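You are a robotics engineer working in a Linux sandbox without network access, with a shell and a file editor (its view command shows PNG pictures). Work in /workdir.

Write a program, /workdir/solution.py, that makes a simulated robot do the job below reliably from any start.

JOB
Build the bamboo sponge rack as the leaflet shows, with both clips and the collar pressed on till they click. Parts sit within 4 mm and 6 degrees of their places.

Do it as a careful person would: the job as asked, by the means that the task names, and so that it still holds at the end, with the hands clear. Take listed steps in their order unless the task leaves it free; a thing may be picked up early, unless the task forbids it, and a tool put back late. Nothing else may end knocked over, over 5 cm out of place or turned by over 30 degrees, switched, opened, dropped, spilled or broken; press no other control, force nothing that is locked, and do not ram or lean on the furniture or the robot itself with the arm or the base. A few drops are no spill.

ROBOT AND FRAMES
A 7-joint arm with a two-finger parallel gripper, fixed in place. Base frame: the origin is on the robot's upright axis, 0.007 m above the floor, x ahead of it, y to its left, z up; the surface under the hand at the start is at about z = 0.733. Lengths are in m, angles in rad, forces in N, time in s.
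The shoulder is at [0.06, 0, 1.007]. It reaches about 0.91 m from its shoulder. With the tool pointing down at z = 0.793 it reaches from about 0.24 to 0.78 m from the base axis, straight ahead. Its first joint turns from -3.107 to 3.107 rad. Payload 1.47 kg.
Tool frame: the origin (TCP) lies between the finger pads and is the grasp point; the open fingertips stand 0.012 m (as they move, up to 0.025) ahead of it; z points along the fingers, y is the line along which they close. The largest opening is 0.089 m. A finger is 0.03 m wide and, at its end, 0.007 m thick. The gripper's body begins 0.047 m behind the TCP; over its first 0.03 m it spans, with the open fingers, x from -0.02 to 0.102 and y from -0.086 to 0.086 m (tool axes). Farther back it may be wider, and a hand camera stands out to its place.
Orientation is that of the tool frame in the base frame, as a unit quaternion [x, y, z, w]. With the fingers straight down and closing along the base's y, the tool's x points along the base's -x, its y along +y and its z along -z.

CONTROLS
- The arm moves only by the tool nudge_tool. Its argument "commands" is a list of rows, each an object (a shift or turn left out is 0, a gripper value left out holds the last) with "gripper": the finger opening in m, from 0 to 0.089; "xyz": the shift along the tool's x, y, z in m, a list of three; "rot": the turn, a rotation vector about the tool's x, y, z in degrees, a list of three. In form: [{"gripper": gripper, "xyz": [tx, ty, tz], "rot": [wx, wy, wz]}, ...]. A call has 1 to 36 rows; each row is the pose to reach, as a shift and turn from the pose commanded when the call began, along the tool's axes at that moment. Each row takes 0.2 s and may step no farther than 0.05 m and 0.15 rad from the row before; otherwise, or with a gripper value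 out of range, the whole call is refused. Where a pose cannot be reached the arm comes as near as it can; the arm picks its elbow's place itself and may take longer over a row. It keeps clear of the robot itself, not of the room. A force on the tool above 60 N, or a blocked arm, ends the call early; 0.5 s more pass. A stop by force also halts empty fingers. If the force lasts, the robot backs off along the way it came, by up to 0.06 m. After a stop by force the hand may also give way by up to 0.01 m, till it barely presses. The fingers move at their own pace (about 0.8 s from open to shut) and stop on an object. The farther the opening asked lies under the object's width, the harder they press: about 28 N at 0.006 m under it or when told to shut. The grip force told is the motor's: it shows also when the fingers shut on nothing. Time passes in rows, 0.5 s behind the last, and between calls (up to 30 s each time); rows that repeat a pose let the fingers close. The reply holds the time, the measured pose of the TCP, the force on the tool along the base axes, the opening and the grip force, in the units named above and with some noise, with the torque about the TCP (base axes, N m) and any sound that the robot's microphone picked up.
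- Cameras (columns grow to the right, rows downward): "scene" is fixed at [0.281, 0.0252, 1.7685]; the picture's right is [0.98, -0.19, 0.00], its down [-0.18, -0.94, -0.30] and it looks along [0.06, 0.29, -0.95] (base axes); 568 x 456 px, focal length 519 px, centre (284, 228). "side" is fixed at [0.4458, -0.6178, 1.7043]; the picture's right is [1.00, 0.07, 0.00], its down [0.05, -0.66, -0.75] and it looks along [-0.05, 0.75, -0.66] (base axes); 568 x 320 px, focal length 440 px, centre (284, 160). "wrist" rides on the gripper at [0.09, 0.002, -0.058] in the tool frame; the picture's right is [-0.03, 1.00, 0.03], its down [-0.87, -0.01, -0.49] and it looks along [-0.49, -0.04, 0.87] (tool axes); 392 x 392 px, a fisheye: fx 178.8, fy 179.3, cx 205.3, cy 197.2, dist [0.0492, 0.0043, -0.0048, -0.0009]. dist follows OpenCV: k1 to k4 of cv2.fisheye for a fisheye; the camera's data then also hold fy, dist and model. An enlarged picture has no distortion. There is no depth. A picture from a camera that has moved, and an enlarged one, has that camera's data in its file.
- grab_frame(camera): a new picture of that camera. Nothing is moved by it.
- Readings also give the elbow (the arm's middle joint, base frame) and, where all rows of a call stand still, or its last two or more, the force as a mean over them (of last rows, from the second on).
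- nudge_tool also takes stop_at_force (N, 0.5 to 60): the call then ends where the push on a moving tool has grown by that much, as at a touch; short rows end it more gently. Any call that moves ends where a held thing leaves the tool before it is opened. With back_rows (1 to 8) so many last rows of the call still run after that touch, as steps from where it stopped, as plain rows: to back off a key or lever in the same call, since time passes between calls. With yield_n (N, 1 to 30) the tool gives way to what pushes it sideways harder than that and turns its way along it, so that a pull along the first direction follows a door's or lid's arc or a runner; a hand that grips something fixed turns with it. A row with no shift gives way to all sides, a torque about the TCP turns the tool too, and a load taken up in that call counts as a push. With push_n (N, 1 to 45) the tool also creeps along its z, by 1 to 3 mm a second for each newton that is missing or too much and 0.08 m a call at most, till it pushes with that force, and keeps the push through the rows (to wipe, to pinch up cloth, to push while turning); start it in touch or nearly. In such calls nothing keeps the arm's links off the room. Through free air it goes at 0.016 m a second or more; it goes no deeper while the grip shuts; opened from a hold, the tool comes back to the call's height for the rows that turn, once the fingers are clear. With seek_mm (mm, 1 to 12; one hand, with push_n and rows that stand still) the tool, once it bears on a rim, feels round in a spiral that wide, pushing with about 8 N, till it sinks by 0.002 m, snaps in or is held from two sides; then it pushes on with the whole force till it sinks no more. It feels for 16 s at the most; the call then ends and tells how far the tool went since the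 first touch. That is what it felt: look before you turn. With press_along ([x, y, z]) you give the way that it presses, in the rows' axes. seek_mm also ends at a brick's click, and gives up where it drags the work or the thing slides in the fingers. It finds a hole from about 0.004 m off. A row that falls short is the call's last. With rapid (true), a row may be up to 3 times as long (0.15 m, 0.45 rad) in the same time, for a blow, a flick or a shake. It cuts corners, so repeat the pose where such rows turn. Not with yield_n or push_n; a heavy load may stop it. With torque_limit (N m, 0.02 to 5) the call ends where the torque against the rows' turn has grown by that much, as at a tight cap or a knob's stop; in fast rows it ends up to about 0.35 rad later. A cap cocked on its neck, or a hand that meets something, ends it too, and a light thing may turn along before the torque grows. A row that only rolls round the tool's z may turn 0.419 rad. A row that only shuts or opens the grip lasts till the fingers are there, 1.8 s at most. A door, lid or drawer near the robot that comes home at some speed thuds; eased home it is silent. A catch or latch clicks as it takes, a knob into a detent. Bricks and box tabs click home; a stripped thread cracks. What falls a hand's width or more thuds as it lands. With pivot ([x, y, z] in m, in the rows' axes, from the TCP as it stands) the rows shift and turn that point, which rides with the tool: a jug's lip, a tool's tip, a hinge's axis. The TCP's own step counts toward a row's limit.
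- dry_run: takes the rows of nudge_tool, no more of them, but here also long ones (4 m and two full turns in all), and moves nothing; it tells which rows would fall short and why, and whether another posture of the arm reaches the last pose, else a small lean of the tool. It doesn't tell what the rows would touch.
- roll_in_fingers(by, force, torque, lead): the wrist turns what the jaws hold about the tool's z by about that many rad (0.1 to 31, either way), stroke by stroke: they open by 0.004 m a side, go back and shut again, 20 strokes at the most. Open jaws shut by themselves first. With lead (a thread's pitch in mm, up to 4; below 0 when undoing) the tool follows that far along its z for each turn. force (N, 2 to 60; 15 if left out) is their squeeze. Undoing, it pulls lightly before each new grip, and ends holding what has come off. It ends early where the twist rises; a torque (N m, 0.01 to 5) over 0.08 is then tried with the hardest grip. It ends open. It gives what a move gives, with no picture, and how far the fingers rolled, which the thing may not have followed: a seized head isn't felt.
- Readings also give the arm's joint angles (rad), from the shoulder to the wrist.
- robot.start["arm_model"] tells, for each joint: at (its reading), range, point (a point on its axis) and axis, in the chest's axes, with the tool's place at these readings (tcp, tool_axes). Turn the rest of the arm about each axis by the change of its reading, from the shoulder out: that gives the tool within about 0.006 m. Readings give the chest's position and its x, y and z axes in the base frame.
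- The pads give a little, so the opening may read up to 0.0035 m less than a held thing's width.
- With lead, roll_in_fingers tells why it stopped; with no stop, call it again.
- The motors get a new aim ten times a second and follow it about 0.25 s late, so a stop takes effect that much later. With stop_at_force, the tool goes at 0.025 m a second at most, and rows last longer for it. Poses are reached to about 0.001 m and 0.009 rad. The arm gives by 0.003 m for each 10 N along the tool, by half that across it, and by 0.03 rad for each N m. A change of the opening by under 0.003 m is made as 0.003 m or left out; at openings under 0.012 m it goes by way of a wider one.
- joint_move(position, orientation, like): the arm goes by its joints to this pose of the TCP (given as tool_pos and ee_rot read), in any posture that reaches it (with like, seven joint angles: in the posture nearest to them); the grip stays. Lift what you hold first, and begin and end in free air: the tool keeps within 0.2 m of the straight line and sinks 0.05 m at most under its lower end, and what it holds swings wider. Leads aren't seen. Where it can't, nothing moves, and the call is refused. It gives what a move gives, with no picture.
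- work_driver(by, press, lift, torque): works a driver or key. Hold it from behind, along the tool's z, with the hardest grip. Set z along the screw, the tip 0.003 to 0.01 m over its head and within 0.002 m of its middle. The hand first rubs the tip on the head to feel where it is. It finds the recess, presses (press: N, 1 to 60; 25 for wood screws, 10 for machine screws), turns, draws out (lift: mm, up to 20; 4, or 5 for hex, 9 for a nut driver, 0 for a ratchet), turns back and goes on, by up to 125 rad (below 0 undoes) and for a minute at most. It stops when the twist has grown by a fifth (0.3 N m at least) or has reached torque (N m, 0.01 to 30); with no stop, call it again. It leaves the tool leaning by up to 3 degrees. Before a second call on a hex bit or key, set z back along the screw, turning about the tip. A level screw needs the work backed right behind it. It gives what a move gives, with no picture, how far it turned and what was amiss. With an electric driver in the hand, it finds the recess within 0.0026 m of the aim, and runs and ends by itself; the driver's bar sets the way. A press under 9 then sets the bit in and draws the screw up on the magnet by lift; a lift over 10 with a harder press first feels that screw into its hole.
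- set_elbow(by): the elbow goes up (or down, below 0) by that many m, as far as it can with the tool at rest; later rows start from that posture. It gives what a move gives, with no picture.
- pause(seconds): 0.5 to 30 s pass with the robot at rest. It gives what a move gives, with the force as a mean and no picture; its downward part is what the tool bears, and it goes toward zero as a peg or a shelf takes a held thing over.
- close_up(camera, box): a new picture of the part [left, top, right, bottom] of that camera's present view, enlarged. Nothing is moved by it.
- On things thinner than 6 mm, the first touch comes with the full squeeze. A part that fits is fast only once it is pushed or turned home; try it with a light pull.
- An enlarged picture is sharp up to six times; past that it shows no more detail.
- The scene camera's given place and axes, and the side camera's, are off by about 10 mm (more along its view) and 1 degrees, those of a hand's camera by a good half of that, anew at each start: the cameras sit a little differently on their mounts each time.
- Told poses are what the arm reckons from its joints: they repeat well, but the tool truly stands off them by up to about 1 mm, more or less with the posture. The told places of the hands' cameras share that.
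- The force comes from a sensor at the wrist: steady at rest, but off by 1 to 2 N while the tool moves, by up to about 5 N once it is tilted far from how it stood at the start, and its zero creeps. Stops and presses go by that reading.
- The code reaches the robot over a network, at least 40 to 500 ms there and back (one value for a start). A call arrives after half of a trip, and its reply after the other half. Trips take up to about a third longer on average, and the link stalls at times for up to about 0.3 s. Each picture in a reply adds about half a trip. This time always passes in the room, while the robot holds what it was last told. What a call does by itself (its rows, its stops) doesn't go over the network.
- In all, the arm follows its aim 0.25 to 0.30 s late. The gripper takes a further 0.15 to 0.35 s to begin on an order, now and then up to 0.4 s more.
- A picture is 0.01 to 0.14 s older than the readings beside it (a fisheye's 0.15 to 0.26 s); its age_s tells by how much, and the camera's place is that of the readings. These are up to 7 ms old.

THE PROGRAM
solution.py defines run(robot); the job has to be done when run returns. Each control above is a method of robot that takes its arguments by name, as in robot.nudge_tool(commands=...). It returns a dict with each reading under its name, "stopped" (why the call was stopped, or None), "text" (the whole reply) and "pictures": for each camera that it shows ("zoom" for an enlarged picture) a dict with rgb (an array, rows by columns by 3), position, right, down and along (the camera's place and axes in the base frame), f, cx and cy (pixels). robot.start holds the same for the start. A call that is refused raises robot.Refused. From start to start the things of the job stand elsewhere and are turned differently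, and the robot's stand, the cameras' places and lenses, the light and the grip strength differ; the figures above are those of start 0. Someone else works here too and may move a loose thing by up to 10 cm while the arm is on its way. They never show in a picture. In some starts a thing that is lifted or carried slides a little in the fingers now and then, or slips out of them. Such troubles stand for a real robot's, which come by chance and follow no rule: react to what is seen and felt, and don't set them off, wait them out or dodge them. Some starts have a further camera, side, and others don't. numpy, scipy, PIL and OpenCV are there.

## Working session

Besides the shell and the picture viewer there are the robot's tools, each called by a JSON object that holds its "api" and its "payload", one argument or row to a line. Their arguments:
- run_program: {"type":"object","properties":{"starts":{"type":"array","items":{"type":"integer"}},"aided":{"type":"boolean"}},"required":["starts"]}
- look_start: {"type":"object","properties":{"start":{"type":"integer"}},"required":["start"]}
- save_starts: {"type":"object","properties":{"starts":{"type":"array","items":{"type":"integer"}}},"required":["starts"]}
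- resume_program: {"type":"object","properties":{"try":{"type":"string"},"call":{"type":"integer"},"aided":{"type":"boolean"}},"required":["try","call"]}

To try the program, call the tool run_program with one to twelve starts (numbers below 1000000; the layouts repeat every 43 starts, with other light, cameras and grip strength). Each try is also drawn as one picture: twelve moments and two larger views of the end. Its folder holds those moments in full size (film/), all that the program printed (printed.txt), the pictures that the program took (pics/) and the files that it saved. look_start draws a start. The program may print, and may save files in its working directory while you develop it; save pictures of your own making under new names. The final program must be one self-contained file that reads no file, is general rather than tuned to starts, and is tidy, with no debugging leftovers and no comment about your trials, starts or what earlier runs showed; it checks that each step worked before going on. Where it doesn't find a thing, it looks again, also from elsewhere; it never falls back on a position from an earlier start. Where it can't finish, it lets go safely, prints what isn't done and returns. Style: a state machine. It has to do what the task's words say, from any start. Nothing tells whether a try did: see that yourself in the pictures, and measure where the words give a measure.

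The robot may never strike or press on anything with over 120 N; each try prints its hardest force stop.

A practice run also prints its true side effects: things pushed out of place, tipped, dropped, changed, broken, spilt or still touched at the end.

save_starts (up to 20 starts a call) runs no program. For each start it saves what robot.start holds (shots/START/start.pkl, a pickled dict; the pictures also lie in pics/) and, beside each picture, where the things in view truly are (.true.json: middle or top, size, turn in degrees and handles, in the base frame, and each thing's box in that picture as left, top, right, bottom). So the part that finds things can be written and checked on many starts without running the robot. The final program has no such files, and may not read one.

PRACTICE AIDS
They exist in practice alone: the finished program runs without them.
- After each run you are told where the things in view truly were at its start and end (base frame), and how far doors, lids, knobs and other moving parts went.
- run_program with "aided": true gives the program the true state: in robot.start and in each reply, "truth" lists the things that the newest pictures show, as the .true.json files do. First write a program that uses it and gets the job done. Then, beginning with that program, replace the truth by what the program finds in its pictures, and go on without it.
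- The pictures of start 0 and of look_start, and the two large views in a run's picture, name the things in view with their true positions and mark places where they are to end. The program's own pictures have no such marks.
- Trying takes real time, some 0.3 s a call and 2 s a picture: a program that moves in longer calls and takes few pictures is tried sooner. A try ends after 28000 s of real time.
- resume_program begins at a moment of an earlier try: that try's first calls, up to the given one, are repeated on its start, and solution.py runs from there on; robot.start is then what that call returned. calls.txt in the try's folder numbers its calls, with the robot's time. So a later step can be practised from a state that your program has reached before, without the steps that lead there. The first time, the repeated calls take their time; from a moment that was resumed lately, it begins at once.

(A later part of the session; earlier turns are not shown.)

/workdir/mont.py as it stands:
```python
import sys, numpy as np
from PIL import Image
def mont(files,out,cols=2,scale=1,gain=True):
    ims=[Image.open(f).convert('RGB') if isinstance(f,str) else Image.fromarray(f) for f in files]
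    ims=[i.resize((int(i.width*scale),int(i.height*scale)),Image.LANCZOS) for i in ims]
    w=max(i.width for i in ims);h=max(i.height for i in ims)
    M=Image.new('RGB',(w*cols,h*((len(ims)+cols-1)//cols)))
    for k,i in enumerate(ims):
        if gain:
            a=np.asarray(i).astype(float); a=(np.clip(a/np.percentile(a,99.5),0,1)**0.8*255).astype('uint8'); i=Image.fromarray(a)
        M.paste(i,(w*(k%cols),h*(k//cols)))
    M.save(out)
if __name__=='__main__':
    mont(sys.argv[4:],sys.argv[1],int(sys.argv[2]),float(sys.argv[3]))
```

```bash
cd /workdir; cat > solution.py <<'E'
import numpy as np, os, time, pickle
from scipy.spatial.transform import Rotation as Rot
def run(robot):
    print(os.getcwd(), os.cpu_count())
    t=time.time(); a=np.random.rand(500,500); [np.sort(a) for _ in range(20)]; print('cpu',time.time()-t)
    s=robot.start
    st={'p':np.array(s['tool_pos']),'R':Rot.from_quat(s['ee_rot']).as_matrix()}
    def go(p,R,g=None,**kw):
        d=st['R'].T@(p-st['p']); w=Rot.from_matrix(st['R'].T@R).as_rotvec()
        n=max(1,int(np.ceil(max(np.linalg.norm(d)/.04,np.linalg.norm(w)/.14))))
        rows=[dict(xyz=(d*k/n).tolist(),rot=np.degrees(w*k/n).tolist()) for k in range(1,n+1)]
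        if g is not None:
            for r in rows: r['gripper']=g
        t=time.time()
        r=robot.nudge_tool(commands=rows,**kw)
        st['p'],st['R']=p,R
        print('real',round(time.time()-t,2),n,'err',np.round(np.array(r['tool_pos'])-p,4),np.round(Rot.from_matrix(Rot.from_quat(r['ee_rot']).as_matrix()@R.T).as_rotvec(),4),list(r.get('pictures',{})),r['time_s'],r['joint angles'])
        return r
    def down(yaw):
        c,s=np.cos(yaw),np.sin(yaw)
        return np.array([[c,s,0],[s,-c,0],[0,0,-1.]])
    r=go(np.array([.396,.34,.95]),down(np.radians(-141)))
    print(r['text'],r.keys())
    r=go(np.array([.396,.34,.95]),down(np.radians(-141)))
    t=time.time();r=robot.grab_frame(camera='wrist');print(time.time()-t,r['text'],r.keys(),{k:v for k,v in r['pictures']['wrist'].items() if k!='rgb'})
    for box in ([0,0,392,392],[98,98,294,294],[100,10,300,210],[150,60,250,160],[20,100,150,230],[100,100,300,200]):
        t=time.time();r=robot.close_up(camera='wrist',box=box);print(time.time()-t,r['text'],{k:(v if k!='rgb' else v.shape) for k,v in r['pictures']['zoom'].items()})
    r=go(np.array([.396,.34,.95]),down(np.radians(-141)),g=0.02);print(r['text'])
    robot.grab_frame(camera='wrist')
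    print(robot.dry_run(commands=[dict(xyz=[0,0,0],rot=[0,0,170]),dict(xyz=[-.6,0,0],rot=[0,0,170])]))
    print(robot.dry_run(commands=[dict(xyz=[0,0,0],rot=[0,0,-170])]))
    robot.close_up(camera='side',box=[220,70,360,210])
    robot.grab_frame(camera='scene')
E
```

```text
(no output)
```

{"api": "run_program", "payload": {
  "starts": [0],
  "aided": true
}}

```text
start 0: the program ran to its end; ended at 10 s after 15 calls; force stops 0; side effects: none; picture: runs/003_start0/film.png
truly, at the start (base frame, m): end panel middle [0.562, 0.23, 0.813], turned 129.0 degrees; end panel middle [0.592, 0.192, 0.813], turned 129.0 degrees; slat middle [0.283, 0.493, 0.756], turned -141.0 degrees; slat middle [0.257, 0.525, 0.756], turned -141.0 degrees; slat middle [0.3, 0.585, 0.756], turned -141.0 degrees; slat middle [0.124, 0.661, 0.751], turned 80.0 degrees; cloth rail middle [0.192, 0.602, 0.754], turned -143.0 degrees; brush holder middle [0.674, 0.167, 0.791], turned -115.0 degrees; scourer holder middle [0.594, 0.096, 0.765], turned 170.0 degrees; rail clip middle [0.371, 0.164, 0.753], turned 152.0 degrees; rail clip middle [0.329, 0.22, 0.753], turned -106.0 degrees; brush collar middle [0.465, 0.077, 0.754], turned -65.0 degrees; rack base middle [0.396, 0.34, 0.76], turned -51.0 degrees; rack parts board middle [0.403, 0.346, 0.747], turned -51.0 degrees
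truly, at the end (base frame, m): end panel middle [0.562, 0.23, 0.813], turned 129.0 degrees; end panel middle [0.592, 0.192, 0.813], turned 129.0 degrees; slat middle [0.283, 0.493, 0.756], turned -141.0 degrees; slat middle [0.257, 0.525, 0.756], turned -141.0 degrees; slat middle [0.3, 0.585, 0.756], turned -141.0 degrees; slat middle [0.124, 0.661, 0.751], turned 80.0 degrees; cloth rail middle [0.192, 0.602, 0.754], turned -143.0 degrees; brush holder middle [0.674, 0.167, 0.791], turned -115.0 degrees; scourer holder middle [0.594, 0.096, 0.765], turned 170.0 degrees; rail clip middle [0.371, 0.164, 0.753], turned 152.0 degrees; rail clip middle [0.329, 0.22, 0.753], turned -106.0 degrees; brush collar middle [0.465, 0.077, 0.754], turned -65.0 degrees; rack base middle [0.396, 0.34, 0.76], turned -51.0 degrees; rack parts board middle [0.403, 0.346, 0.747], turned -51.0 degrees; rack leaflet middle [0.69, 0.535, 0.866], turned -53.0 degrees
}}
{'stopped': None, 'text': 'would fall short: row 1 (row 1: joint 7 at its end (1 is at the shoulder); short by 0.001 m and 2.042 rad; another posture of the arm reaches the last pose)', 'would fall short': 'row 1 (row 1: joint 7 at its end (1 is at the shoulder); short by 0.001 m and 2.042 rad; another posture of the arm reaches the last pose)', 'truth': [{'name': 'end panel', 'centre': [0.562, 0.23, 0.813], 'size': [0.01, 0.152, 0.136], 'yaw': 129.0, 'tilt': 0, 'foot_top_z': [0.745, 0.881]}, {'name': 'end panel', 'centre': [0.592, 0.192, 0.813], 'size': [0.01, 0.152, 0.136], 'yaw': 129.0, 'tilt': 0, 'foot_top_z': [0.745, 0.881]}, {'name': 'slat', 'centre': [0.283, 0.493, 0.756], 'size': [0.201, 0.009, 0.021], 'yaw': -141.0, 'tilt': 0, 'foot_top_z': [0.745, 0.766]}, {'name': 'slat', 'centre': [0.257, 0.525, 0.756], 'size':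 [0.201, 0.009, 0.021], 'yaw': -141.0, 'tilt': 0, 'foot_top_z': [0.745, 0.766]}, {'name': 'slat', 'centre': [0.3, 0.585, 0.756], 'size': [0.201, 0.009, 0.021], 'yaw': -141.0, 'tilt': 0, 'foot_top_z': [0.745, 0.766]}, {'name': 'slat', 'centre': [0.124, 0.661, 0.751], 'size': [0.201, 0.009, 0.021], 'yaw': 80.0, 'tilt': 6, 'foot_top_z': [0.733, 0.769]}, {'name': 'cloth rail', 'centre': [0.192, 0.602, 0.754], 'size': [0.205, 0.018, 0.018], 'yaw': -143.0, 'tilt': 5, 'foot_top_z': [0.744, 0.763]}, {'name': 'brush holder', 'centre': [0.674, 0.167, 0.791], 'size': [0.049, 0.049, 0.093], 'yaw': -115.0, 'tilt': 0, 'foot_top_z': [0.745, 0.837]}, {'name': 'scourer holder', 'centre': [0.594, 0.096, 0.765], 'size': [0.049, 0.049, 0.041], 'yaw': 170.0, 'tilt': 0, 'foot_top_z': [0.745, 0.786]}, {'name': 'rail clip', 'centre': [0.371, 0.164, 0.753], 'size': [0.018, 0.046, 0.016], 'yaw': 152.0, 'tilt': 0, 'foot_top_z': [0.745, 0.76]}, {'name': 'rail clip', 'centre': [0.329, 0.22, 0.753], 'size': [0.018, 0.046, 0.016], 'yaw': -106.0, 'tilt': 0, 'foot_top_z': [0.745, 0.76]}, {'name': 'brush collar', 'centre': [0.465, 0.077, 0.754], 'size': [0.05, 0.048, 0.018], 'yaw': -65.0, 'tilt': 0, 'foot_top_z': [0.745, 0.762]}, {'name': 'rack base', 'centre': [0.396, 0.34, 0.76], 'size': [0.302, 0.175, 0.031], 'yaw': -51.0, 'tilt': 0, 'foot_top_z': [0.745, 0.776]}, {'name': 'rack parts board', 'centre': [0.403, 0.346, 0.747], 'size': [0.76, 0.292, 0.027], 'yaw': -51.0, 'tilt': 0, 'foot_top_z': [0.733, 0.76]}, {'name': 'rack leaflet', 'centre': [0.69, 0.535, 0.866], 'size': [0.42, 0.193, 0.265], 'yaw': -53.0, 'tilt': 0, 'foot_top_z': [0.733, 0.999]}], 'pictures': {}}
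```

{"api": "save_starts", "payload": {
  "starts": [43,44,45,46,47,48,49,50,51,52,53,54,55,56,57,58,59,60,61,62]
}}

```text
shots/43: start.pkl, pics/000_scene.true.json, pics/000_wrist.true.json, pics/000_side.true.json
shots/44: start.pkl, pics/000_scene.true.json, pics/000_wrist.true.json, pics/000_side.true.json
shots/45: start.pkl, pics/000_scene.true.json, pics/000_wrist.true.json, pics/000_side.true.json
shots/46: start.pkl, pics/000_scene.true.json, pics/000_wrist.true.json, pics/000_side.true.json
shots/47: start.pkl, pics/000_scene.true.json, pics/000_wrist.true.json, pics/000_side.true.json
shots/48: start.pkl, pics/000_scene.true.json, pics/000_wrist.true.json, pics/000_side.true.json
shots/49: start.pkl, pics/000_scene.true.json, pics/000_wrist.true.json, pics/000_side.true.json
shots/50: start.pkl, pics/000_scene.true.json, pics/000_wrist.true.json, pics/000_side.true.json
shots/51: start.pkl, pics/000_scene.true.json, pics/000_wrist.true.json, pics/000_side.true.json
shots/52: start.pkl, pics/000_scene.true.json, pics/000_wrist.true.json, pics/000_side.true.json
shots/53: start.pkl, pics/000_scene.true.json, pics/000_wrist.true.json, pics/000_side.true.json
shots/54: start.pkl, pics/000_scene.true.json, pics/000_wrist.true.json, pics/000_side.true.json
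shots/55: start.pkl, pics/000_scene.true.json, pics/000_wrist.true.json, pics/000_side.true.json
shots/56: start.pkl, pics/000_scene.true.json, pics/000_wrist.true.json, pics/000_side.true.json
shots/57: start.pkl, pics/000_scene.true.json, pics/000_wrist.true.json, pics/000_side.true.json
shots/58: start.pkl, pics/000_scene.true.json, pics/000_wrist.true.json, pics/000_side.true.json
shots/59: start.pkl, pics/000_scene.true.json, pics/000_wrist.true.json, pics/000_side.true.json
shots/60: start.pkl, pics/000_scene.true.json, pics/000_wrist.true.json, pics/000_side.true.json
shots/61: start.pkl, pics/000_scene.true.json, pics/000_wrist.true.json, pics/000_side.true.json
shots/62: start.pkl, pics/000_scene.true.json, pics/000_wrist.true.json, pics/000_side.true.json
```

```bash
cd /workdir; cut -c1-420 runs/003_start0/printed.txt; python3 tab.py 43 44 45 59 60; P=runs/003_start0/pics; ls $P | grep png | tr '\n' ' '; python3 mont.py /tmp/a.png 4 1 $(ls $P/*.png | grep -v 000_ | grep -e zoom -e wrist)
```

```text
/workdir/runs/003_start0 2
cpu 0.05938839912414551
real 1.23 8 err [ 0.0006 -0.0007  0.    ] [ 0.0026 -0.0012  0.0001] [] 2.5 [1.101, 0.045, -0.316, 2.042, 0.017, 1.054, -3.047]
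time_s: 2.5
tool_pos: [0.3966, 0.3393, 0.95]
ee_rot: [-0.334, 0.943, 0.001, 0.001]
ft_force: [-0.2, -0.4, -0.1]
ft_torque: [0.06, 0.0, 0.01]
grip_width: 0.0888
finger_force: 0.1
joint angles: [1.101, 0.045, -0.316, 2.042, 0.017, 1.054, -3.047]
elbow: [0.1029, 0.049, 1.297]
joints allow a turn about the tool's z of: [6.109, 0.0]
chest position: [-0.0002, -0.0001, 1.0071]
chest axes: [[1.0, -0.0001, 0.0], [0.0001, 1.0, 0.0], [0.0, 0.0, 1.0]] dict_keys(['stopped', 'text', 'time_s', 'tool_pos', 'ee_rot', 'ft_force', 'ft_torque', 'grip_width', 'finger_force', 'joint angles', 'elbow', "joints allow a turn about the tool's z of", 'chest position', 'chest axes', 'truth', 'pictures'])
real 0.47 1 err [ 0.0006 -0.0004  0.0003] [ 0.0026 -0.0012  0.0001] [] 3.5 [1.101, 0.045, -0.316, 2.04, 0.017, 1.056, -3.047]
0.6054470539093018 taken dict_keys(['stopped', 'text', 'taken', 'truth', 'pictures']) {'position': array([0.3257, 0.2841, 1.0085]), 'right': array([-0.61  ,  0.7919, -0.0268]), 'down': array([0.6808, 0.5412, 0.4936]), 'along': array([ 0.4054,  0.2828, -0.8693]), 'f': 178.8, 'cx': 205.3, 'cy': 197.2, 'fy': 179.3, 'dist': array([ 0.0492,  0.0043, -0.0048, -0.0009]), 'model': 'fisheye', 'age_s': 0.249}
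0.5096180438995361 0.51 times; it has an f, cx and cy of its own {'position': array([0.3258, 0.2841, 1.0085]), 'right': array([-0.6101,  0.7919, -0.0268]), 'down': array([0.6807, 0.5412, 0.4936]), 'along': array([ 0.4054,  0.2828, -0.8693]), 'f': 91.4, 'cx': 195.8, 'cy': 195.8, 'age_s': 0.229, 'rgb': (392, 392, 3)}
0.5837411880493164 1.62 times; it has an f, cx and cy of its own {'position': array([0.3257, 0.2841, 1.0085]), 'right': array([-0.6101,  0.7919, -0.0268]), 'down': array([0.6808, 0.5412, 0.4936]), 'along': array([ 0.4054,  0.2828, -0.8693]), 'f': 289.8, 'cx': 218.2, 'cy': 198.7, 'age_s': 0.235, 'rgb': (392, 392, 3)}
0.4222862720489502 0.72 times; it has an f, cx and cy of its own {'position': array([0.3257, 0.2841, 1.0085]), 'right': array([-0.6101,  0.7919, -0.0268]), 'down': array([0.6808, 0.5413, 0.4935]), 'along': array([ 0.4053,  0.2828, -0.8693]), 'f': 128.4, 'cx': 275.2, 'cy': 275.2, 'age_s': 0.242, 'rgb': (392, 392, 3)}
0.43260765075683594 2.94 times; it has an f, cx and cy of its own {'position': array([0.3258, 0.2841, 1.0085]), 'right': array([-0.61  ,  0.7919, -0.0268]), 'down': array([0.6808, 0.5412, 0.4936]), 'along': array([ 0.4054,  0.2828, -0.8693]), 'f': 526.5, 'cx': 216.3, 'cy': 502.2, 'age_s': 0.235, 'rgb': (392, 392, 3)}
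0.5083420276641846 1.51 times; it has an f, cx and cy of its own {'position': array([0.3258, 0.2841, 1.0085]), 'right': array([-0.61  ,  0.7919, -0.0268]), 'down': array([0.6808, 0.5412, 0.4936]), 'along': array([ 0.4054,  0.2828, -0.8693]), 'f': 269.8, 'cx': 478.4, 'cy': 284.1, 'age_s': 0.231, 'rgb': (392, 392, 3)}
0.40663671493530273 1.61 times; it has an f, cx and cy of its own {'position': array([0.3258, 0.2841, 1.0085]), 'right': array([-0.6101,  0.7919, -0.0269]), 'down': array([0.6807, 0.5413, 0.4936]), 'along': array([ 0.4054,  0.2828, -0.8693]), 'f': 288.4, 'cx': 208.5, 'cy': 289.3, 'age_s': 0.234, 'rgb': (392, 392, 3)}
real 0.88 1 err [ 0.0006 -0.0004  0.0004] [ 0.0026 -0.0012  0.0001] [] 8.0 [1.101, 0.045, -0.316, 2.04, 0.017, 1.056, -3.047]
time_s: 8.0
tool_pos: [0.3966, 0.3396, 0.9504]
ee_rot: [-0.334, 0.943, 0.001, 0.001]
ft_force: [0.0, 0.0, -0.1]
mean force: [-0.02, 0.01, -0.17]
ft_torque: [0.01, -0.01, 0.0]
grip_width: 0.02
finger_force: 0.1
joint angles: [1.101, 0.045, -0.316, 2.04, 0.017, 1.056, -3.047]
elbow: [0.1029, 0.049, 1.297]
joints allow a turn about the tool's z of: [6.109, 0.0]
chest position: [-0.0002, -0.0001, 1.0071]
chest axes: [[1.0, 0.0, 0.0], [0.0, 1.0, 0.0], [0.0, 0.0, 1.0]]
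{'stopped': None, 'text': 'would fall short: row 2 (row 2: the arm is stretched; short by 0.381 m and 0.0 rad; no clear posture reaches the last pose from here)', 'would fall short': 'row 2 (row 2: the arm is stretched; short by 0.381 m and 0.0 rad; no clear posture reaches the last pose from here)', 'truth': [{'name': 'end panel', 'centre': [0.562, 0.23, 0.813], 'size': [0.01, 0.152, 0.136], 'yaw': 129.0, 'tilt': 0,
{'stopped': None, 'text': 'would fall short: row 1 (row 1: joint 7 at its end (1 is at the shoulder); short by 0.001 m and 2.042 rad; another posture of the arm reaches the last pose)', 'would fall short': 'row 1 (row 1: joint 7 at its end (1 is at the shoulder); short by 0.001 m and 2.042 rad; another posture of the arm reaches the last pose)', 'truth': [{'name': 'end panel', 'centre': [0.562, 0.23, 0.813], 'size': 
43 3 [0.44 0.31 1.04] [0. 1. 0. 0.] cam [0.38 0.23 2.17] base [0.396, 0.34, 0.76] -51.0 [0.302, 0.175, 0.031] shoulder [ 0.05 -0.48]
    pane(190,60,z0..136,-180) pane(239,60,z0..136,-180) slat(-190,8,z0..21,-90) slat(-230,8,z0..21,-90) slat(-250,80,z0..21,-90) slat(-421,-9,z-12..24,131,T6) rail(-332,6,z-1..18,-92) brus(309,107,z0..92,-64) scou(314,0,z0..41,-139) clip(121,-130,z0..15,-157) clip(51,-128,z0..15,-55) coll(248,-112,z0..17,-14) leaf(33,351,z-12..254,-2)
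44 3 [0.46 0.28 1.  ] [0. 1. 0. 0.] cam [0.73 0.24 2.14] base [0.439, 0.308, 0.761] -50.0 [0.299, 0.174, 0.031] shoulder [-0.01 -0.49]
    pane(188,58,z0..135,-180) pane(236,58,z0..135,-180) slat(-189,10,z0..21,-90) slat(-76,130,z0..21,-178) slat(-270,10,z0..21,68) slat(-409,-33,z-12..9,-105) rail(-352,10,z-2..18,-90) brus(309,126,z0..91,108) scou(345,33,z0..40,130) clip(91,124,z0..15,-10) clip(252,-70,z0..15,-141) coll(322,-85,z0..17,173) leaf(-56,343,z-12..253,-12)
45 3 [0.46 0.27 1.01] [ 0.  1. -0.  0.] cam [0.12 0.28 2.09] base [0.454, 0.436, 0.763] -49.0 [0.289, 0.168, 0.03] shoulder [ 0.07 -0.58]
    pane(183,56,z0..131,-180) pane(229,56,z0..131,-180) slat(-181,9,z0..21,-90) slat(-221,9,z0..21,-90) slat(-260,10,z0..21,-90) slat(-392,36,z-11..9,96) rail(-339,66,z-4..18,90) brus(300,85,z0..89,-131) scou(354,-14,z0..39,94) clip(92,119,z0..15,-48) clip(130,-116,z0..15,-144) coll(210,-139,z-18..27,31,T27)
59 3 [0.38 0.38 1.07] [0. 1. 0. 0.] cam [0.28 0.09 2.12] base [0.421, 0.428, 0.765] -47.0 [0.294, 0.171, 0.03] shoulder [ 0.07 -0.56]
    pane(185,57,z0..133,-180) pane(232,58,z0..133,-180) slat(-164,-126,z0..21,1) slat(25,171,z-12..-3,177,T90) slat(-404,47,z-12..-3,99,T90) slat(-305,8,z0..21,-90) rail(-345,8,z-2..18,-90) brus(333,101,z0..90,178) scou(349,24,z0..40,-22) clip(62,-120,z0..15,-120) clip(192,-80,z0..15,29) coll(309,-95,z0..17,7)
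60 3 [0.15 0.34 1.  ] [0. 1. 0. 0.] cam [0.   0.41 1.79] base [0.379, 0.428, 0.76] -41.0 [0.298, 0.173, 0.031] shoulder [ 0.04 -0.53]
    pane(206,52,z0..135,178) pane(236,56,z0..135,-180) slat(-187,10,z0..21,-90) slat(-228,10,z0..21,-90) slat(-269,10,z0..21,-90) slat(-308,10,z0..21,-90) rail(-416,-46,z-12..6,-105) brus(349,117,z0..91,-137) scou(290,-5,z0..40,88) clip(68,126,z0..15,108) clip(202,-124,z0..15,-107) coll(302,-119,z0..17,59)
000_scene.png 000_side.png 000_wrist.png 003_wrist.png 004_zoom.png 005_zoom.png 006_zoom.png 007_zoom.png 009_zoom.png 010_zoom.png 012_wrist.png 015_zoom.png 016_scene.png 
```

View /tmp/a.png

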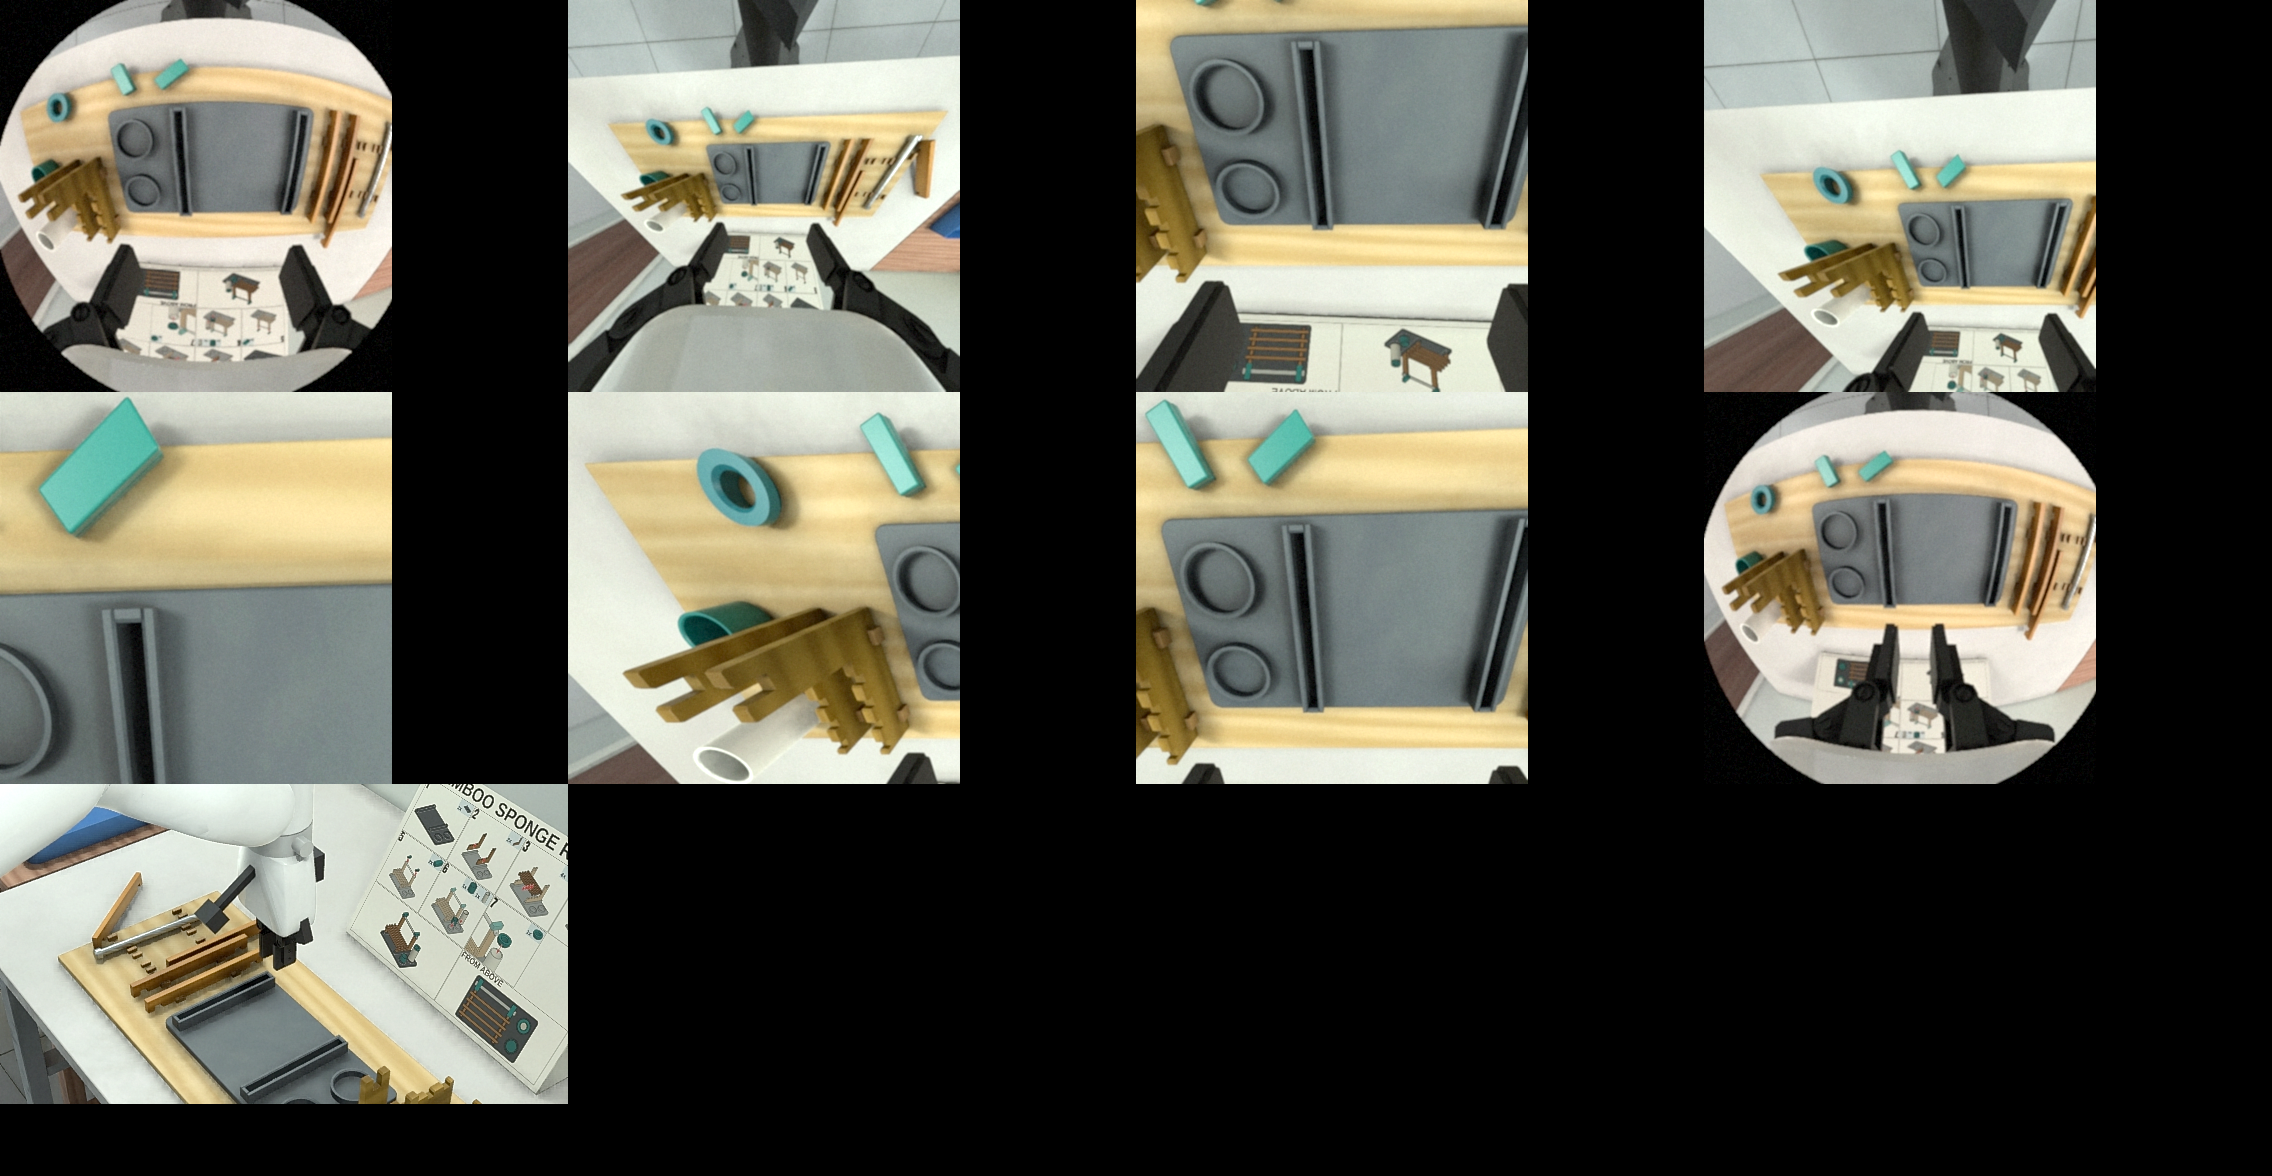

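```bash
cd /workdir; cat > xp.py <<'E'
"""exploration helpers (development only)"""
import numpy as np, time, pickle, cv2
from scipy.spatial.transform import Rotation as Rot
def down(yaw):
    c,s=np.cos(yaw),np.sin(yaw)
    return np.array([[c,s,0],[s,-c,0],[0,0,-1.]])
def rv(*v): return Rot.from_rotvec(np.radians(v)).as_matrix()
class X:
    def __init__(s,robot):
        s.robot=robot; s.r=robot.start
        s.p=np.array(s.r['tool_pos']); s.R=Rot.from_quat(s.r['ee_rot']).as_matrix(); s.pics=[]
        s.cams=dict(s.r['pictures'])
        if 'wrist' not in s.cams:
            for c in ('wrist','scene','side'): s.cams[c]=robot.grab_frame(camera=c)['pictures'][c]
        w=s.cams['wrist']; s.mR=s.R.T@np.array([w['right'],w['down'],w['along']]).T; s.mp=s.R.T@(w['position']-s.p)
    def go(s,p=None,R=None,g=None,v=True,**kw):
        p=s.p if p is None else np.array(p,float); R=s.R if R is None else R
        d=s.R.T@(p-s.p); w=Rot.from_matrix(s.R.T@R).as_rotvec()
        n=max(1,int(np.ceil(max(np.linalg.norm(d)/.04,np.linalg.norm(w)/.14))))
        rows=[dict(xyz=(d*k/n).tolist(),rot=np.degrees(w*k/n).tolist()) for k in range(1,n+1)]
        if g is not None:
            for r in rows: r['gripper']=g
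        t=time.time(); r=s.r=s.robot.nudge_tool(commands=rows,**kw); s.p,s.R=p,R
        if v: print('t',r['time_s'],'real',round(time.time()-t,1),'d',np.round(d*1e3,1),'err',np.round(1e3*(np.array(r['tool_pos'])-p),1),np.round(1e3*Rot.from_matrix(Rot.from_quat(r['ee_rot']).as_matrix()@R.T).as_rotvec()),r['joint angles'],r['ft_force'],r['grip_width'],r['finger_force'],r['stopped'] or '',{k:v for k,v in r.items() if k not in ('stopped', 'text', 'time_s', 'tool_pos', 'ee_rot', 'ft_force', 'ft_torque', 'grip_width', 'finger_force', 'joint angles', 'elbow', "joints allow a turn about the tool's z of", 'chest position', 'chest axes', 'truth', 'pictures')} or '')
        if r['stopped']: s.p=np.array(r['tool_pos'])
        return r
    def zoom(s,cam,pt,rad,tag=''):
        c=s.cams[cam]
        if cam=='wrist': R=s.R@s.mR; p=s.p+s.R@s.mp
        else: R=np.array([c['right'],c['down'],c['along']]).T; p=c['position']
        q=R.T@(np.array(pt)-p); d=np.linalg.norm(q)
        if cam=='wrist':
            th=np.arccos(q[2]/d); k=c['dist']; td=th*(1+k[0]*th**2+k[1]*th**4+k[2]*th**6+k[3]*th**8); u=q[:2]/np.linalg.norm(q[:2])*td*c['f']
        else: u=q[:2]/q[2]*c['f']
        u=u+[c['cx'],c['cy']]; h=rad/d*c['f']; H,W=c['rgb'].shape[:2]
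        box=[max(0,u[0]-h),max(0,u[1]-h),min(W,u[0]+h),min(H,u[1]+h)]
        r=s.robot.close_up(camera=cam,box=[int(round(b)) for b in box]); z=dict(r['pictures']['zoom']); z.update(cam=cam,tag=tag,box=box,truth=r.get('truth'),width=s.r['grip_width']); s.pics.append(z); return z
    def view(s,pt,yaw,dist,tilt=0,**kw):
        """put the wrist camera so that it looks at pt along its axis"""
        R=down(yaw)@rv(0,tilt,0); return s.go(np.array(pt)-R@s.mR[:,2]*dist-R@s.mp,R,**kw)
    def save(s): pickle.dump(dict(pics=s.pics,mR=s.mR,mp=s.mp),open('pics.pkl','wb'))
E
cat > solution.py <<'E'
import sys; sys.path.insert(0,'/workdir')
from xp import *
def run(robot):
    x=X(robot); a=np.radians(-47); B=np.array([.421,.428,.750]); Rb=rv(0,0,-47)
    W=lambda *p: B+Rb@np.array(p)/1e3
    D=np.radians
    x.go(W(0,-100,300),down(D(180)))
    x.go(W(0,-100,300),down(a+D(180)))
    for yaw in (180,90,0):
        x.view(W(0,0,10),a+D(yaw),.30); x.zoom('wrist',W(0,0,10),.16,'base')
        x.zoom('wrist',W(90,0,10),.09,'base'); x.zoom('wrist',W(-120,0,10),.09,'base')
    x.view(W(40,0,10),a+D(90),.2,20); x.zoom('wrist',W(70,-45,10),.05,'base'); x.zoom('wrist',W(70,45,10),.05,'base')
    x.view(W(-120,0,10),a+D(90),.2,20); x.zoom('wrist',W(-125,-55,10),.04,'base'); x.zoom('wrist',W(-125,55,10),.04,'base')
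    x.go(W(30,40,200),down(a+D(180)))
    x.go(W(75,60,110),down(a+D(180))@rv(0,-25,0))
    x.zoom('wrist',W(185,58,60),.09,'panel')
    x.go(W(-20,60,200),down(a+D(90)))
    x.go(W(-20,58,60),down(a+D(0))@rv(0,45,0))
    x.zoom('wrist',W(185,58,70),.09,'panel');x.zoom('wrist',W(185,0,115),.035,'panel');x.zoom('wrist',W(185,50,40),.035,'panel');x.zoom('wrist',W(185,105,40),.035,'panel')
    x.go(W(-20,60,200),down(a+D(0)))
    x.view(W(25,171,-3),a+D(0),.22,30); x.zoom('wrist',W(25,171,-3),.11,'slat'); x.zoom('wrist',W(105,168,-3),.03,'slat'); x.zoom('wrist',W(-58,176,-3),.03,'slat')
    x.view(W(-345,8,8),a+D(0),.2,10); x.zoom('wrist',W(-345,8,8),.11,'rail'); x.zoom('wrist',W(-335,85,8),.04,'rail');x.zoom('wrist',W(-335,-70,8),.04,'rail')
    x.view(W(62,-120,8),a+D(90),.14,0); x.zoom('wrist',W(62,-120,8),.03,'clip')
    p=x.p.copy()
    for k in range(1,6): x.go(p+[.0003*k,0,0])
    for k in range(4,-1,-1): x.go(p+[.0003*k,0,0])
    for k in range(1,4): x.go(p+[0,0,.01*k])
    for k in range(2,-1,-1): x.go(p+[0,0,.01*k])
    x.go(W(62,-120,220))
    x.view(W(309,-95,8),a+D(0),.26,0); x.zoom('wrist',W(309,-95,8),.035,'collar'); x.zoom('wrist',W(349,24,20),.04,'cup')
    x.view(W(333,101,45),a+D(0),.24,0);x.zoom('wrist',W(333,101,45),.06,'cup')
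    for c in ('scene','side'):
        x.zoom(c,x.p+[0,0,.05],.13,'hand')
    x.go(g=.02)
    for c in ('scene','side'):
        x.zoom(c,x.p+[0,0,.05],.13,'hand')
    x.save()
E
```

```text
(no output)
```

{"api": "run_program", "payload": {
  "starts": [16],
  "aided": true
}}

```text
start 16: the program ran to its end; ended at 89 s after 67 calls; force stops 0; side effects: none; picture: runs/005_start16/film.png
truly, at the start (base frame, m): end panel middle [0.589, 0.332, 0.816], turned 133.0 degrees; end panel middle [0.622, 0.298, 0.816], turned 133.0 degrees; slat middle [0.217, 0.462, 0.76], turned -46.0 degrees; slat middle [0.566, 0.528, 0.743], turned 130.0 degrees; slat middle [0.177, 0.758, 0.743], turned 55.0 degrees; slat middle [0.219, 0.657, 0.76], turned -137.0 degrees; cloth rail middle [0.192, 0.686, 0.758], turned -137.0 degrees; brush holder middle [0.722, 0.253, 0.795], turned 131.0 degrees; scourer holder middle [0.677, 0.189, 0.77], turned -69.0 degrees; rail clip middle [0.375, 0.301, 0.757], turned -167.0 degrees; rail clip middle [0.494, 0.233, 0.757], turned -18.0 degrees; brush collar middle [0.562, 0.137, 0.758], turned -40.0 degrees
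truly, at the end (base frame, m): end panel middle [0.589, 0.332, 0.816], turned 133.0 degrees; end panel middle [0.622, 0.298, 0.816], turned 133.0 degrees; slat middle [0.217, 0.462, 0.76], turned -46.0 degrees; slat middle [0.566, 0.528, 0.743], turned 130.0 degrees; slat middle [0.177, 0.758, 0.743], turned 55.0 degrees; slat middle [0.219, 0.657, 0.76], turned -137.0 degrees; cloth rail middle [0.192, 0.686, 0.758], turned -137.0 degrees; brush holder middle [0.722, 0.253, 0.795], turned 131.0 degrees; scourer holder middle [0.677, 0.189, 0.77], turned -69.0 degrees; rail clip middle [0.375, 0.301, 0.757], turned -167.0 degrees; rail clip middle [0.494, 0.233, 0.757], turned -18.0 degrees; brush collar middle [0.562, 0.137, 0.758], turned -40.0 degrees; rack base middle [0.421, 0.428, 0.765], turned -47.0 degrees; rack parts board middle [0.428, 0.435, 0.752], turned -47.0 degrees
 126.  -4.] [1.613, -0.133, -0.899, 2.571, 0.148, 0.66, -0.147] [-0.3, 0.4, -0.1] 0.0887 0.2  
t 64.8 real 0.7 d [-0.2 -0.2  0. ] err [-37.7 -23.1  13.8] [148. 127.  -4.] [1.613, -0.133, -0.899, 2.571, 0.148, 0.66, -0.147] [-0.3, 0.3, -0.2] 0.0887 0.1  
t 65.9 real 0.6 d [-0.2 -0.2  0. ] err [-38.3 -23.1  13.8] [148. 127.  -4.] [1.611, -0.136, -0.897, 2.573, 0.145, 0.658, -0.141] [-0.3, 0.4, 0.3] 0.0887 0.1  
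t 67.0 real 0.6 d [-0.2 -0.2  0. ] err [-38.  -23.1  13.7] [146. 126.  -4.] [1.611, -0.136, -0.897, 2.573, 0.145, 0.658, -0.141] [-0.3, 0.1, 0.3] 0.0887 0.1  
t 68.0 real 0.5 d [-0.2 -0.2  0. ] err [-37.6 -23.1  13.8] [148. 127.  -4.] [1.611, -0.136, -0.897, 2.573, 0.145, 0.658, -0.141] [-0.4, 0.2, 0.2] 0.0887 0.0  
t 69.1 real 0.5 d [-0.2 -0.2  0. ] err [-38.2 -22.6  13.8] [146. 126.  -4.] [1.611, -0.14, -0.894, 2.576, 0.141, 0.656, -0.138] [-0.4, 0.2, 0.2] 0.0887 0.0  
t 70.2 real 0.7 d [  0.   0. -10.] err [-36.4 -24.3  12.9] [148. 127.  -4.] [1.588, -0.171, -0.88, 2.567, 0.099, 0.686, -0.108] [-0.3, 0.5, 0.2] 0.0887 0.0  
t 71.2 real 0.6 d [  0.   0. -10.] err [-36.  -25.5  13.4] [148. 127.  -4.] [1.564, -0.208, -0.859, 2.559, 0.058, 0.719, -0.075] [-0.2, 0.4, 0.2] 0.0887 0.1  
t 72.3 real 0.5 d [  0.   0. -10.] err [-34.2 -27.1  13.4] [148. 127.  -4.] [1.543, -0.237, -0.843, 2.546, 0.026, 0.754, -0.052] [-0.5, 0.6, 0.0] 0.0887 0.0  
t 73.4 real 0.5 d [ 0.  0. 10.] err [-35.6 -25.9  13.3] [145. 128.  -4.] [1.559, -0.206, -0.855, 2.557, 0.059, 0.723, -0.077] [-0.3, 0.3, 0.5] 0.0887 0.0  
t 74.4 real 0.5 d [ 0.  0. 10.] err [-37.2 -24.2  13.1] [147. 129.  -4.] [1.576, -0.171, -0.867, 2.567, 0.103, 0.688, -0.108] [-0.4, 0.4, 0.2] 0.0887 0.1  
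t 75.5 real 0.7 d [ 0.  0. 10.] err [-38.2 -22.9  13.3] [145. 128.  -4.] [1.593, -0.133, -0.878, 2.574, 0.152, 0.656, -0.145] [0.1, 0.5, 0.5] 0.0887 0.0  
t 77.1 real 0.9 d [  19.     6.4 -149.1] err [-19.6 -44.1   9.1] [145. 124.   2.] [1.466, -0.372, -0.77, 2.283, -0.073, 1.129, 0.01] [-0.6, 0.6, -0.1] 0.0887 0.0  
t 80.5 real 1.6 d [ 33.9 286.2  44.1] err [-28.7 -34.  -44.8] [146. 129.   4.] [0.956, 0.536, -1.016, 1.841, 0.634, 1.223, 0.508] [-1.0, 0.3, 0.4] 0.0887 0.0  
t 84.5 real 1.6 d [  14.3 -195.6  -19.5] err [-27.9 -37.3 -45.9] [143. 117.  -0.] [0.225, 1.185, 0.042, 0.379, 0.129, 1.656, 1.068] [-0.6, 0.4, 0.6] 0.0887 0.1  
t 88.2 real 1.0 d [0. 0. 0.] err [-27.9 -37.1 -46.3] [149. 121.  -0.] [0.223, 1.19, 0.044, 0.374, 0.134, 1.66, 1.066] [-0.6, 0.5, 0.1] 0.0196 0.0  {'mean force': [-0.48, 0.6, 0.23]}
```

```bash
cd /workdir; head -17 runs/005_start16/printed.txt | cut -c1-400; python3 - <<'E'
import pickle
from mont import mont
P=pickle.load(open('runs/005_start16/pics.pkl','rb'))['pics']
print([(i,p['tag']) for i,p in enumerate(P)])
mont([p['rgb'] for p in P[9:25]],'/tmp/a.png',4,1)
E
```

```text
t 3.3 real 1.6 d [ 37.4 324.4  18.2] err [-0.2 -0.4  0.1] [-2.  0. -2.] [1.864, -0.11, -0.92, 1.874, -0.091, 1.335, -2.171] [-0.5, 0.0, 0.2] 0.0887 0.1  
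t 6.2 real 1.3 d [0. 0. 0.] err [-0.4  0.1  0.2] [-2.  1.  1.] [1.759, -0.094, -0.824, 1.873, -0.072, 1.335, -1.368] [0.0, 0.1, -0.1] 0.0887 0.1  
t 8.7 real 1.3 d [58.6 90.2 87.2] err [-0.1  0.1  1.1] [-2.  1. -1.] [1.674, 0.426, -0.846, 1.648, 0.335, 1.223, -1.567] [-0.2, 0.2, -0.2] 0.0887 0.0  
t 13.6 real 1.7 d [-48.8  68.3   0. ] err [0.  0.4 1. ] [-1.  2.  1.] [1.511, 0.756, -1.012, 1.295, 0.628, 1.421, -0.211] [-0.1, -0.2, 0.0] 0.0887 0.1  
t 19.1 real 2.1 d [-48.8  68.3   0. ] err [ 0.3 -0.2  0.1] [ 0. -4.  1.] [1.73, 0.794, -1.381, 1.588, 0.785, 1.421, 1.101] [-0.3, 0.2, 0.2] 0.0887 0.1  
t 23.9 real 1.8 d [-26.2  39.8  91. ] err [0.2 0.4 0.2] [-3. -0. -0.] [2.053, 0.431, -1.232, 2.251, 0.782, 0.501, -0.48] [0.0, 0.3, -0.1] 0.0887 0.1  
t 26.7 real 1.0 d [   0. -160.    0.] err [0.2 0.1 0.3] [-2. -2. -5.] [2.218, 0.536, -1.126, 2.115, 0.653, 0.536, -0.042] [0.1, -0.1, 0.2] 0.0887 0.0  
t 30.9 real 1.7 d [ 92.5 157.7 -49.5] err [-0.1  0.4 -0.2] [5. 2. 1.] [1.386, 0.562, -0.768, 1.485, 0.407, 1.255, -1.754] [-0.1, 0.2, -0.1] 0.0887 0.0  
t 32.7 real 1.1 d [-45.  20.  90.] err [ 0.5 -0.4  0.6] [2. 3. 1.] [1.494, 0.834, -0.86, 1.501, 0.19, 1.059, -1.595] [-0.4, 0.0, -0.4] 0.0887 0.0  
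t 36.6 real 1.8 d [  48.1   -0.  -121.7] err [-0.2 -0.1 -0.3] [ 1.  3. -1.] [1.527, 0.771, -1.004, 1.314, 0.642, 1.391, -0.201] [-0.5, -0.1, -0.7] 0.0887 0.1  
t 40.0 real 1.9 d [ -2.  -0. 140.] err [0.  0.3 0.7] [-2. -4.  3.] [1.799, 1.461, -1.349, 1.203, 0.583, 1.363, 1.599] [-0.1, 0.3, 0.3] 0.0887 0.0  
t 44.2 real 1.2 d [ 99.  -2. -99.] err [ 0.1 -0.   0.2] [ 1.  2. -1.] [1.62, 0.939, -1.281, 1.288, 0.888, 1.515, 1.267] [-0.3, 0.0, 0.0] 0.0887 0.0  
t 46.6 real 1.3 d [  -4.3 -119.1   78. ] err [-30.9 -31.2  29.5] [144. 126.   3.] [1.147, 1.312, -1.159, 0.333, 0.766, 1.702, 1.618] [-0.4, 0.0, 0.2] 0.0887 0.1  {'out of reach, approached as far as the arm can': 'row 3 (row 3: the arm is stretched; short by 0.017 m and 0.07 rad)'}
t 51.7 real 1.8 d [-285.8  163.4 -166.6] err [-25.8 -36.3  92.3] [145. 124.  -2.] [1.881, 1.005, -1.129, 0.904, 0.883, 1.606, 1.913] [-0.1, 0.3, 0.2] 0.0887 0.2  
t 57.8 real 2.6 d [395.4 154.7 123. ] err [-37.4 -22.8  13.7] [146. 126.  -4.] [1.613, -0.136, -0.897, 2.573, 0.145, 0.658, -0.141] [-0.2, 0.5, -0.1] 0.0887 0.1  
t 59.4 real 0.6 d [0.2 0.2 0. ] err [-38.7 -22.8  13.6] [148. 127.  -4.] [1.611, -0.14, -0.895, 2.576, 0.141, 0.656, -0.136] [-0.8, 0.5, 0.0] 0.0887 0.0  
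t 60.5 real 0.6 d [0.2 0.2 0. ] err [-38.1 -23.2  13.6] [146. 126.  -4.] [1.611, -0.136, -0.897, 2.573, 0.145, 0.658, -0.141] [-0.5, 0.1, 0.0] 0.0887 0.1  
[(0, 'base'), (1, 'base'), (2, 'base'), (3, 'base'), (4, 'base'), (5, 'base'), (6, 'base'), (7, 'base'), (8, 'base'), (9, 'base'), (10, 'base'), (11, 'base'), (12, 'base'), (13, 'panel'), (14, 'panel'), (15, 'panel'), (16, 'panel'), (17, 'panel'), (18, 'slat'), (19, 'slat'), (20, 'slat'), (21, 'rail'), (22, 'rail'), (23, 'rail'), (24, 'clip'), (25, 'collar'), (26, 'cup'), (27, 'cup'), (28, 'hand'), (29, 'hand'), (30, 'hand'), (31, 'hand')]
```

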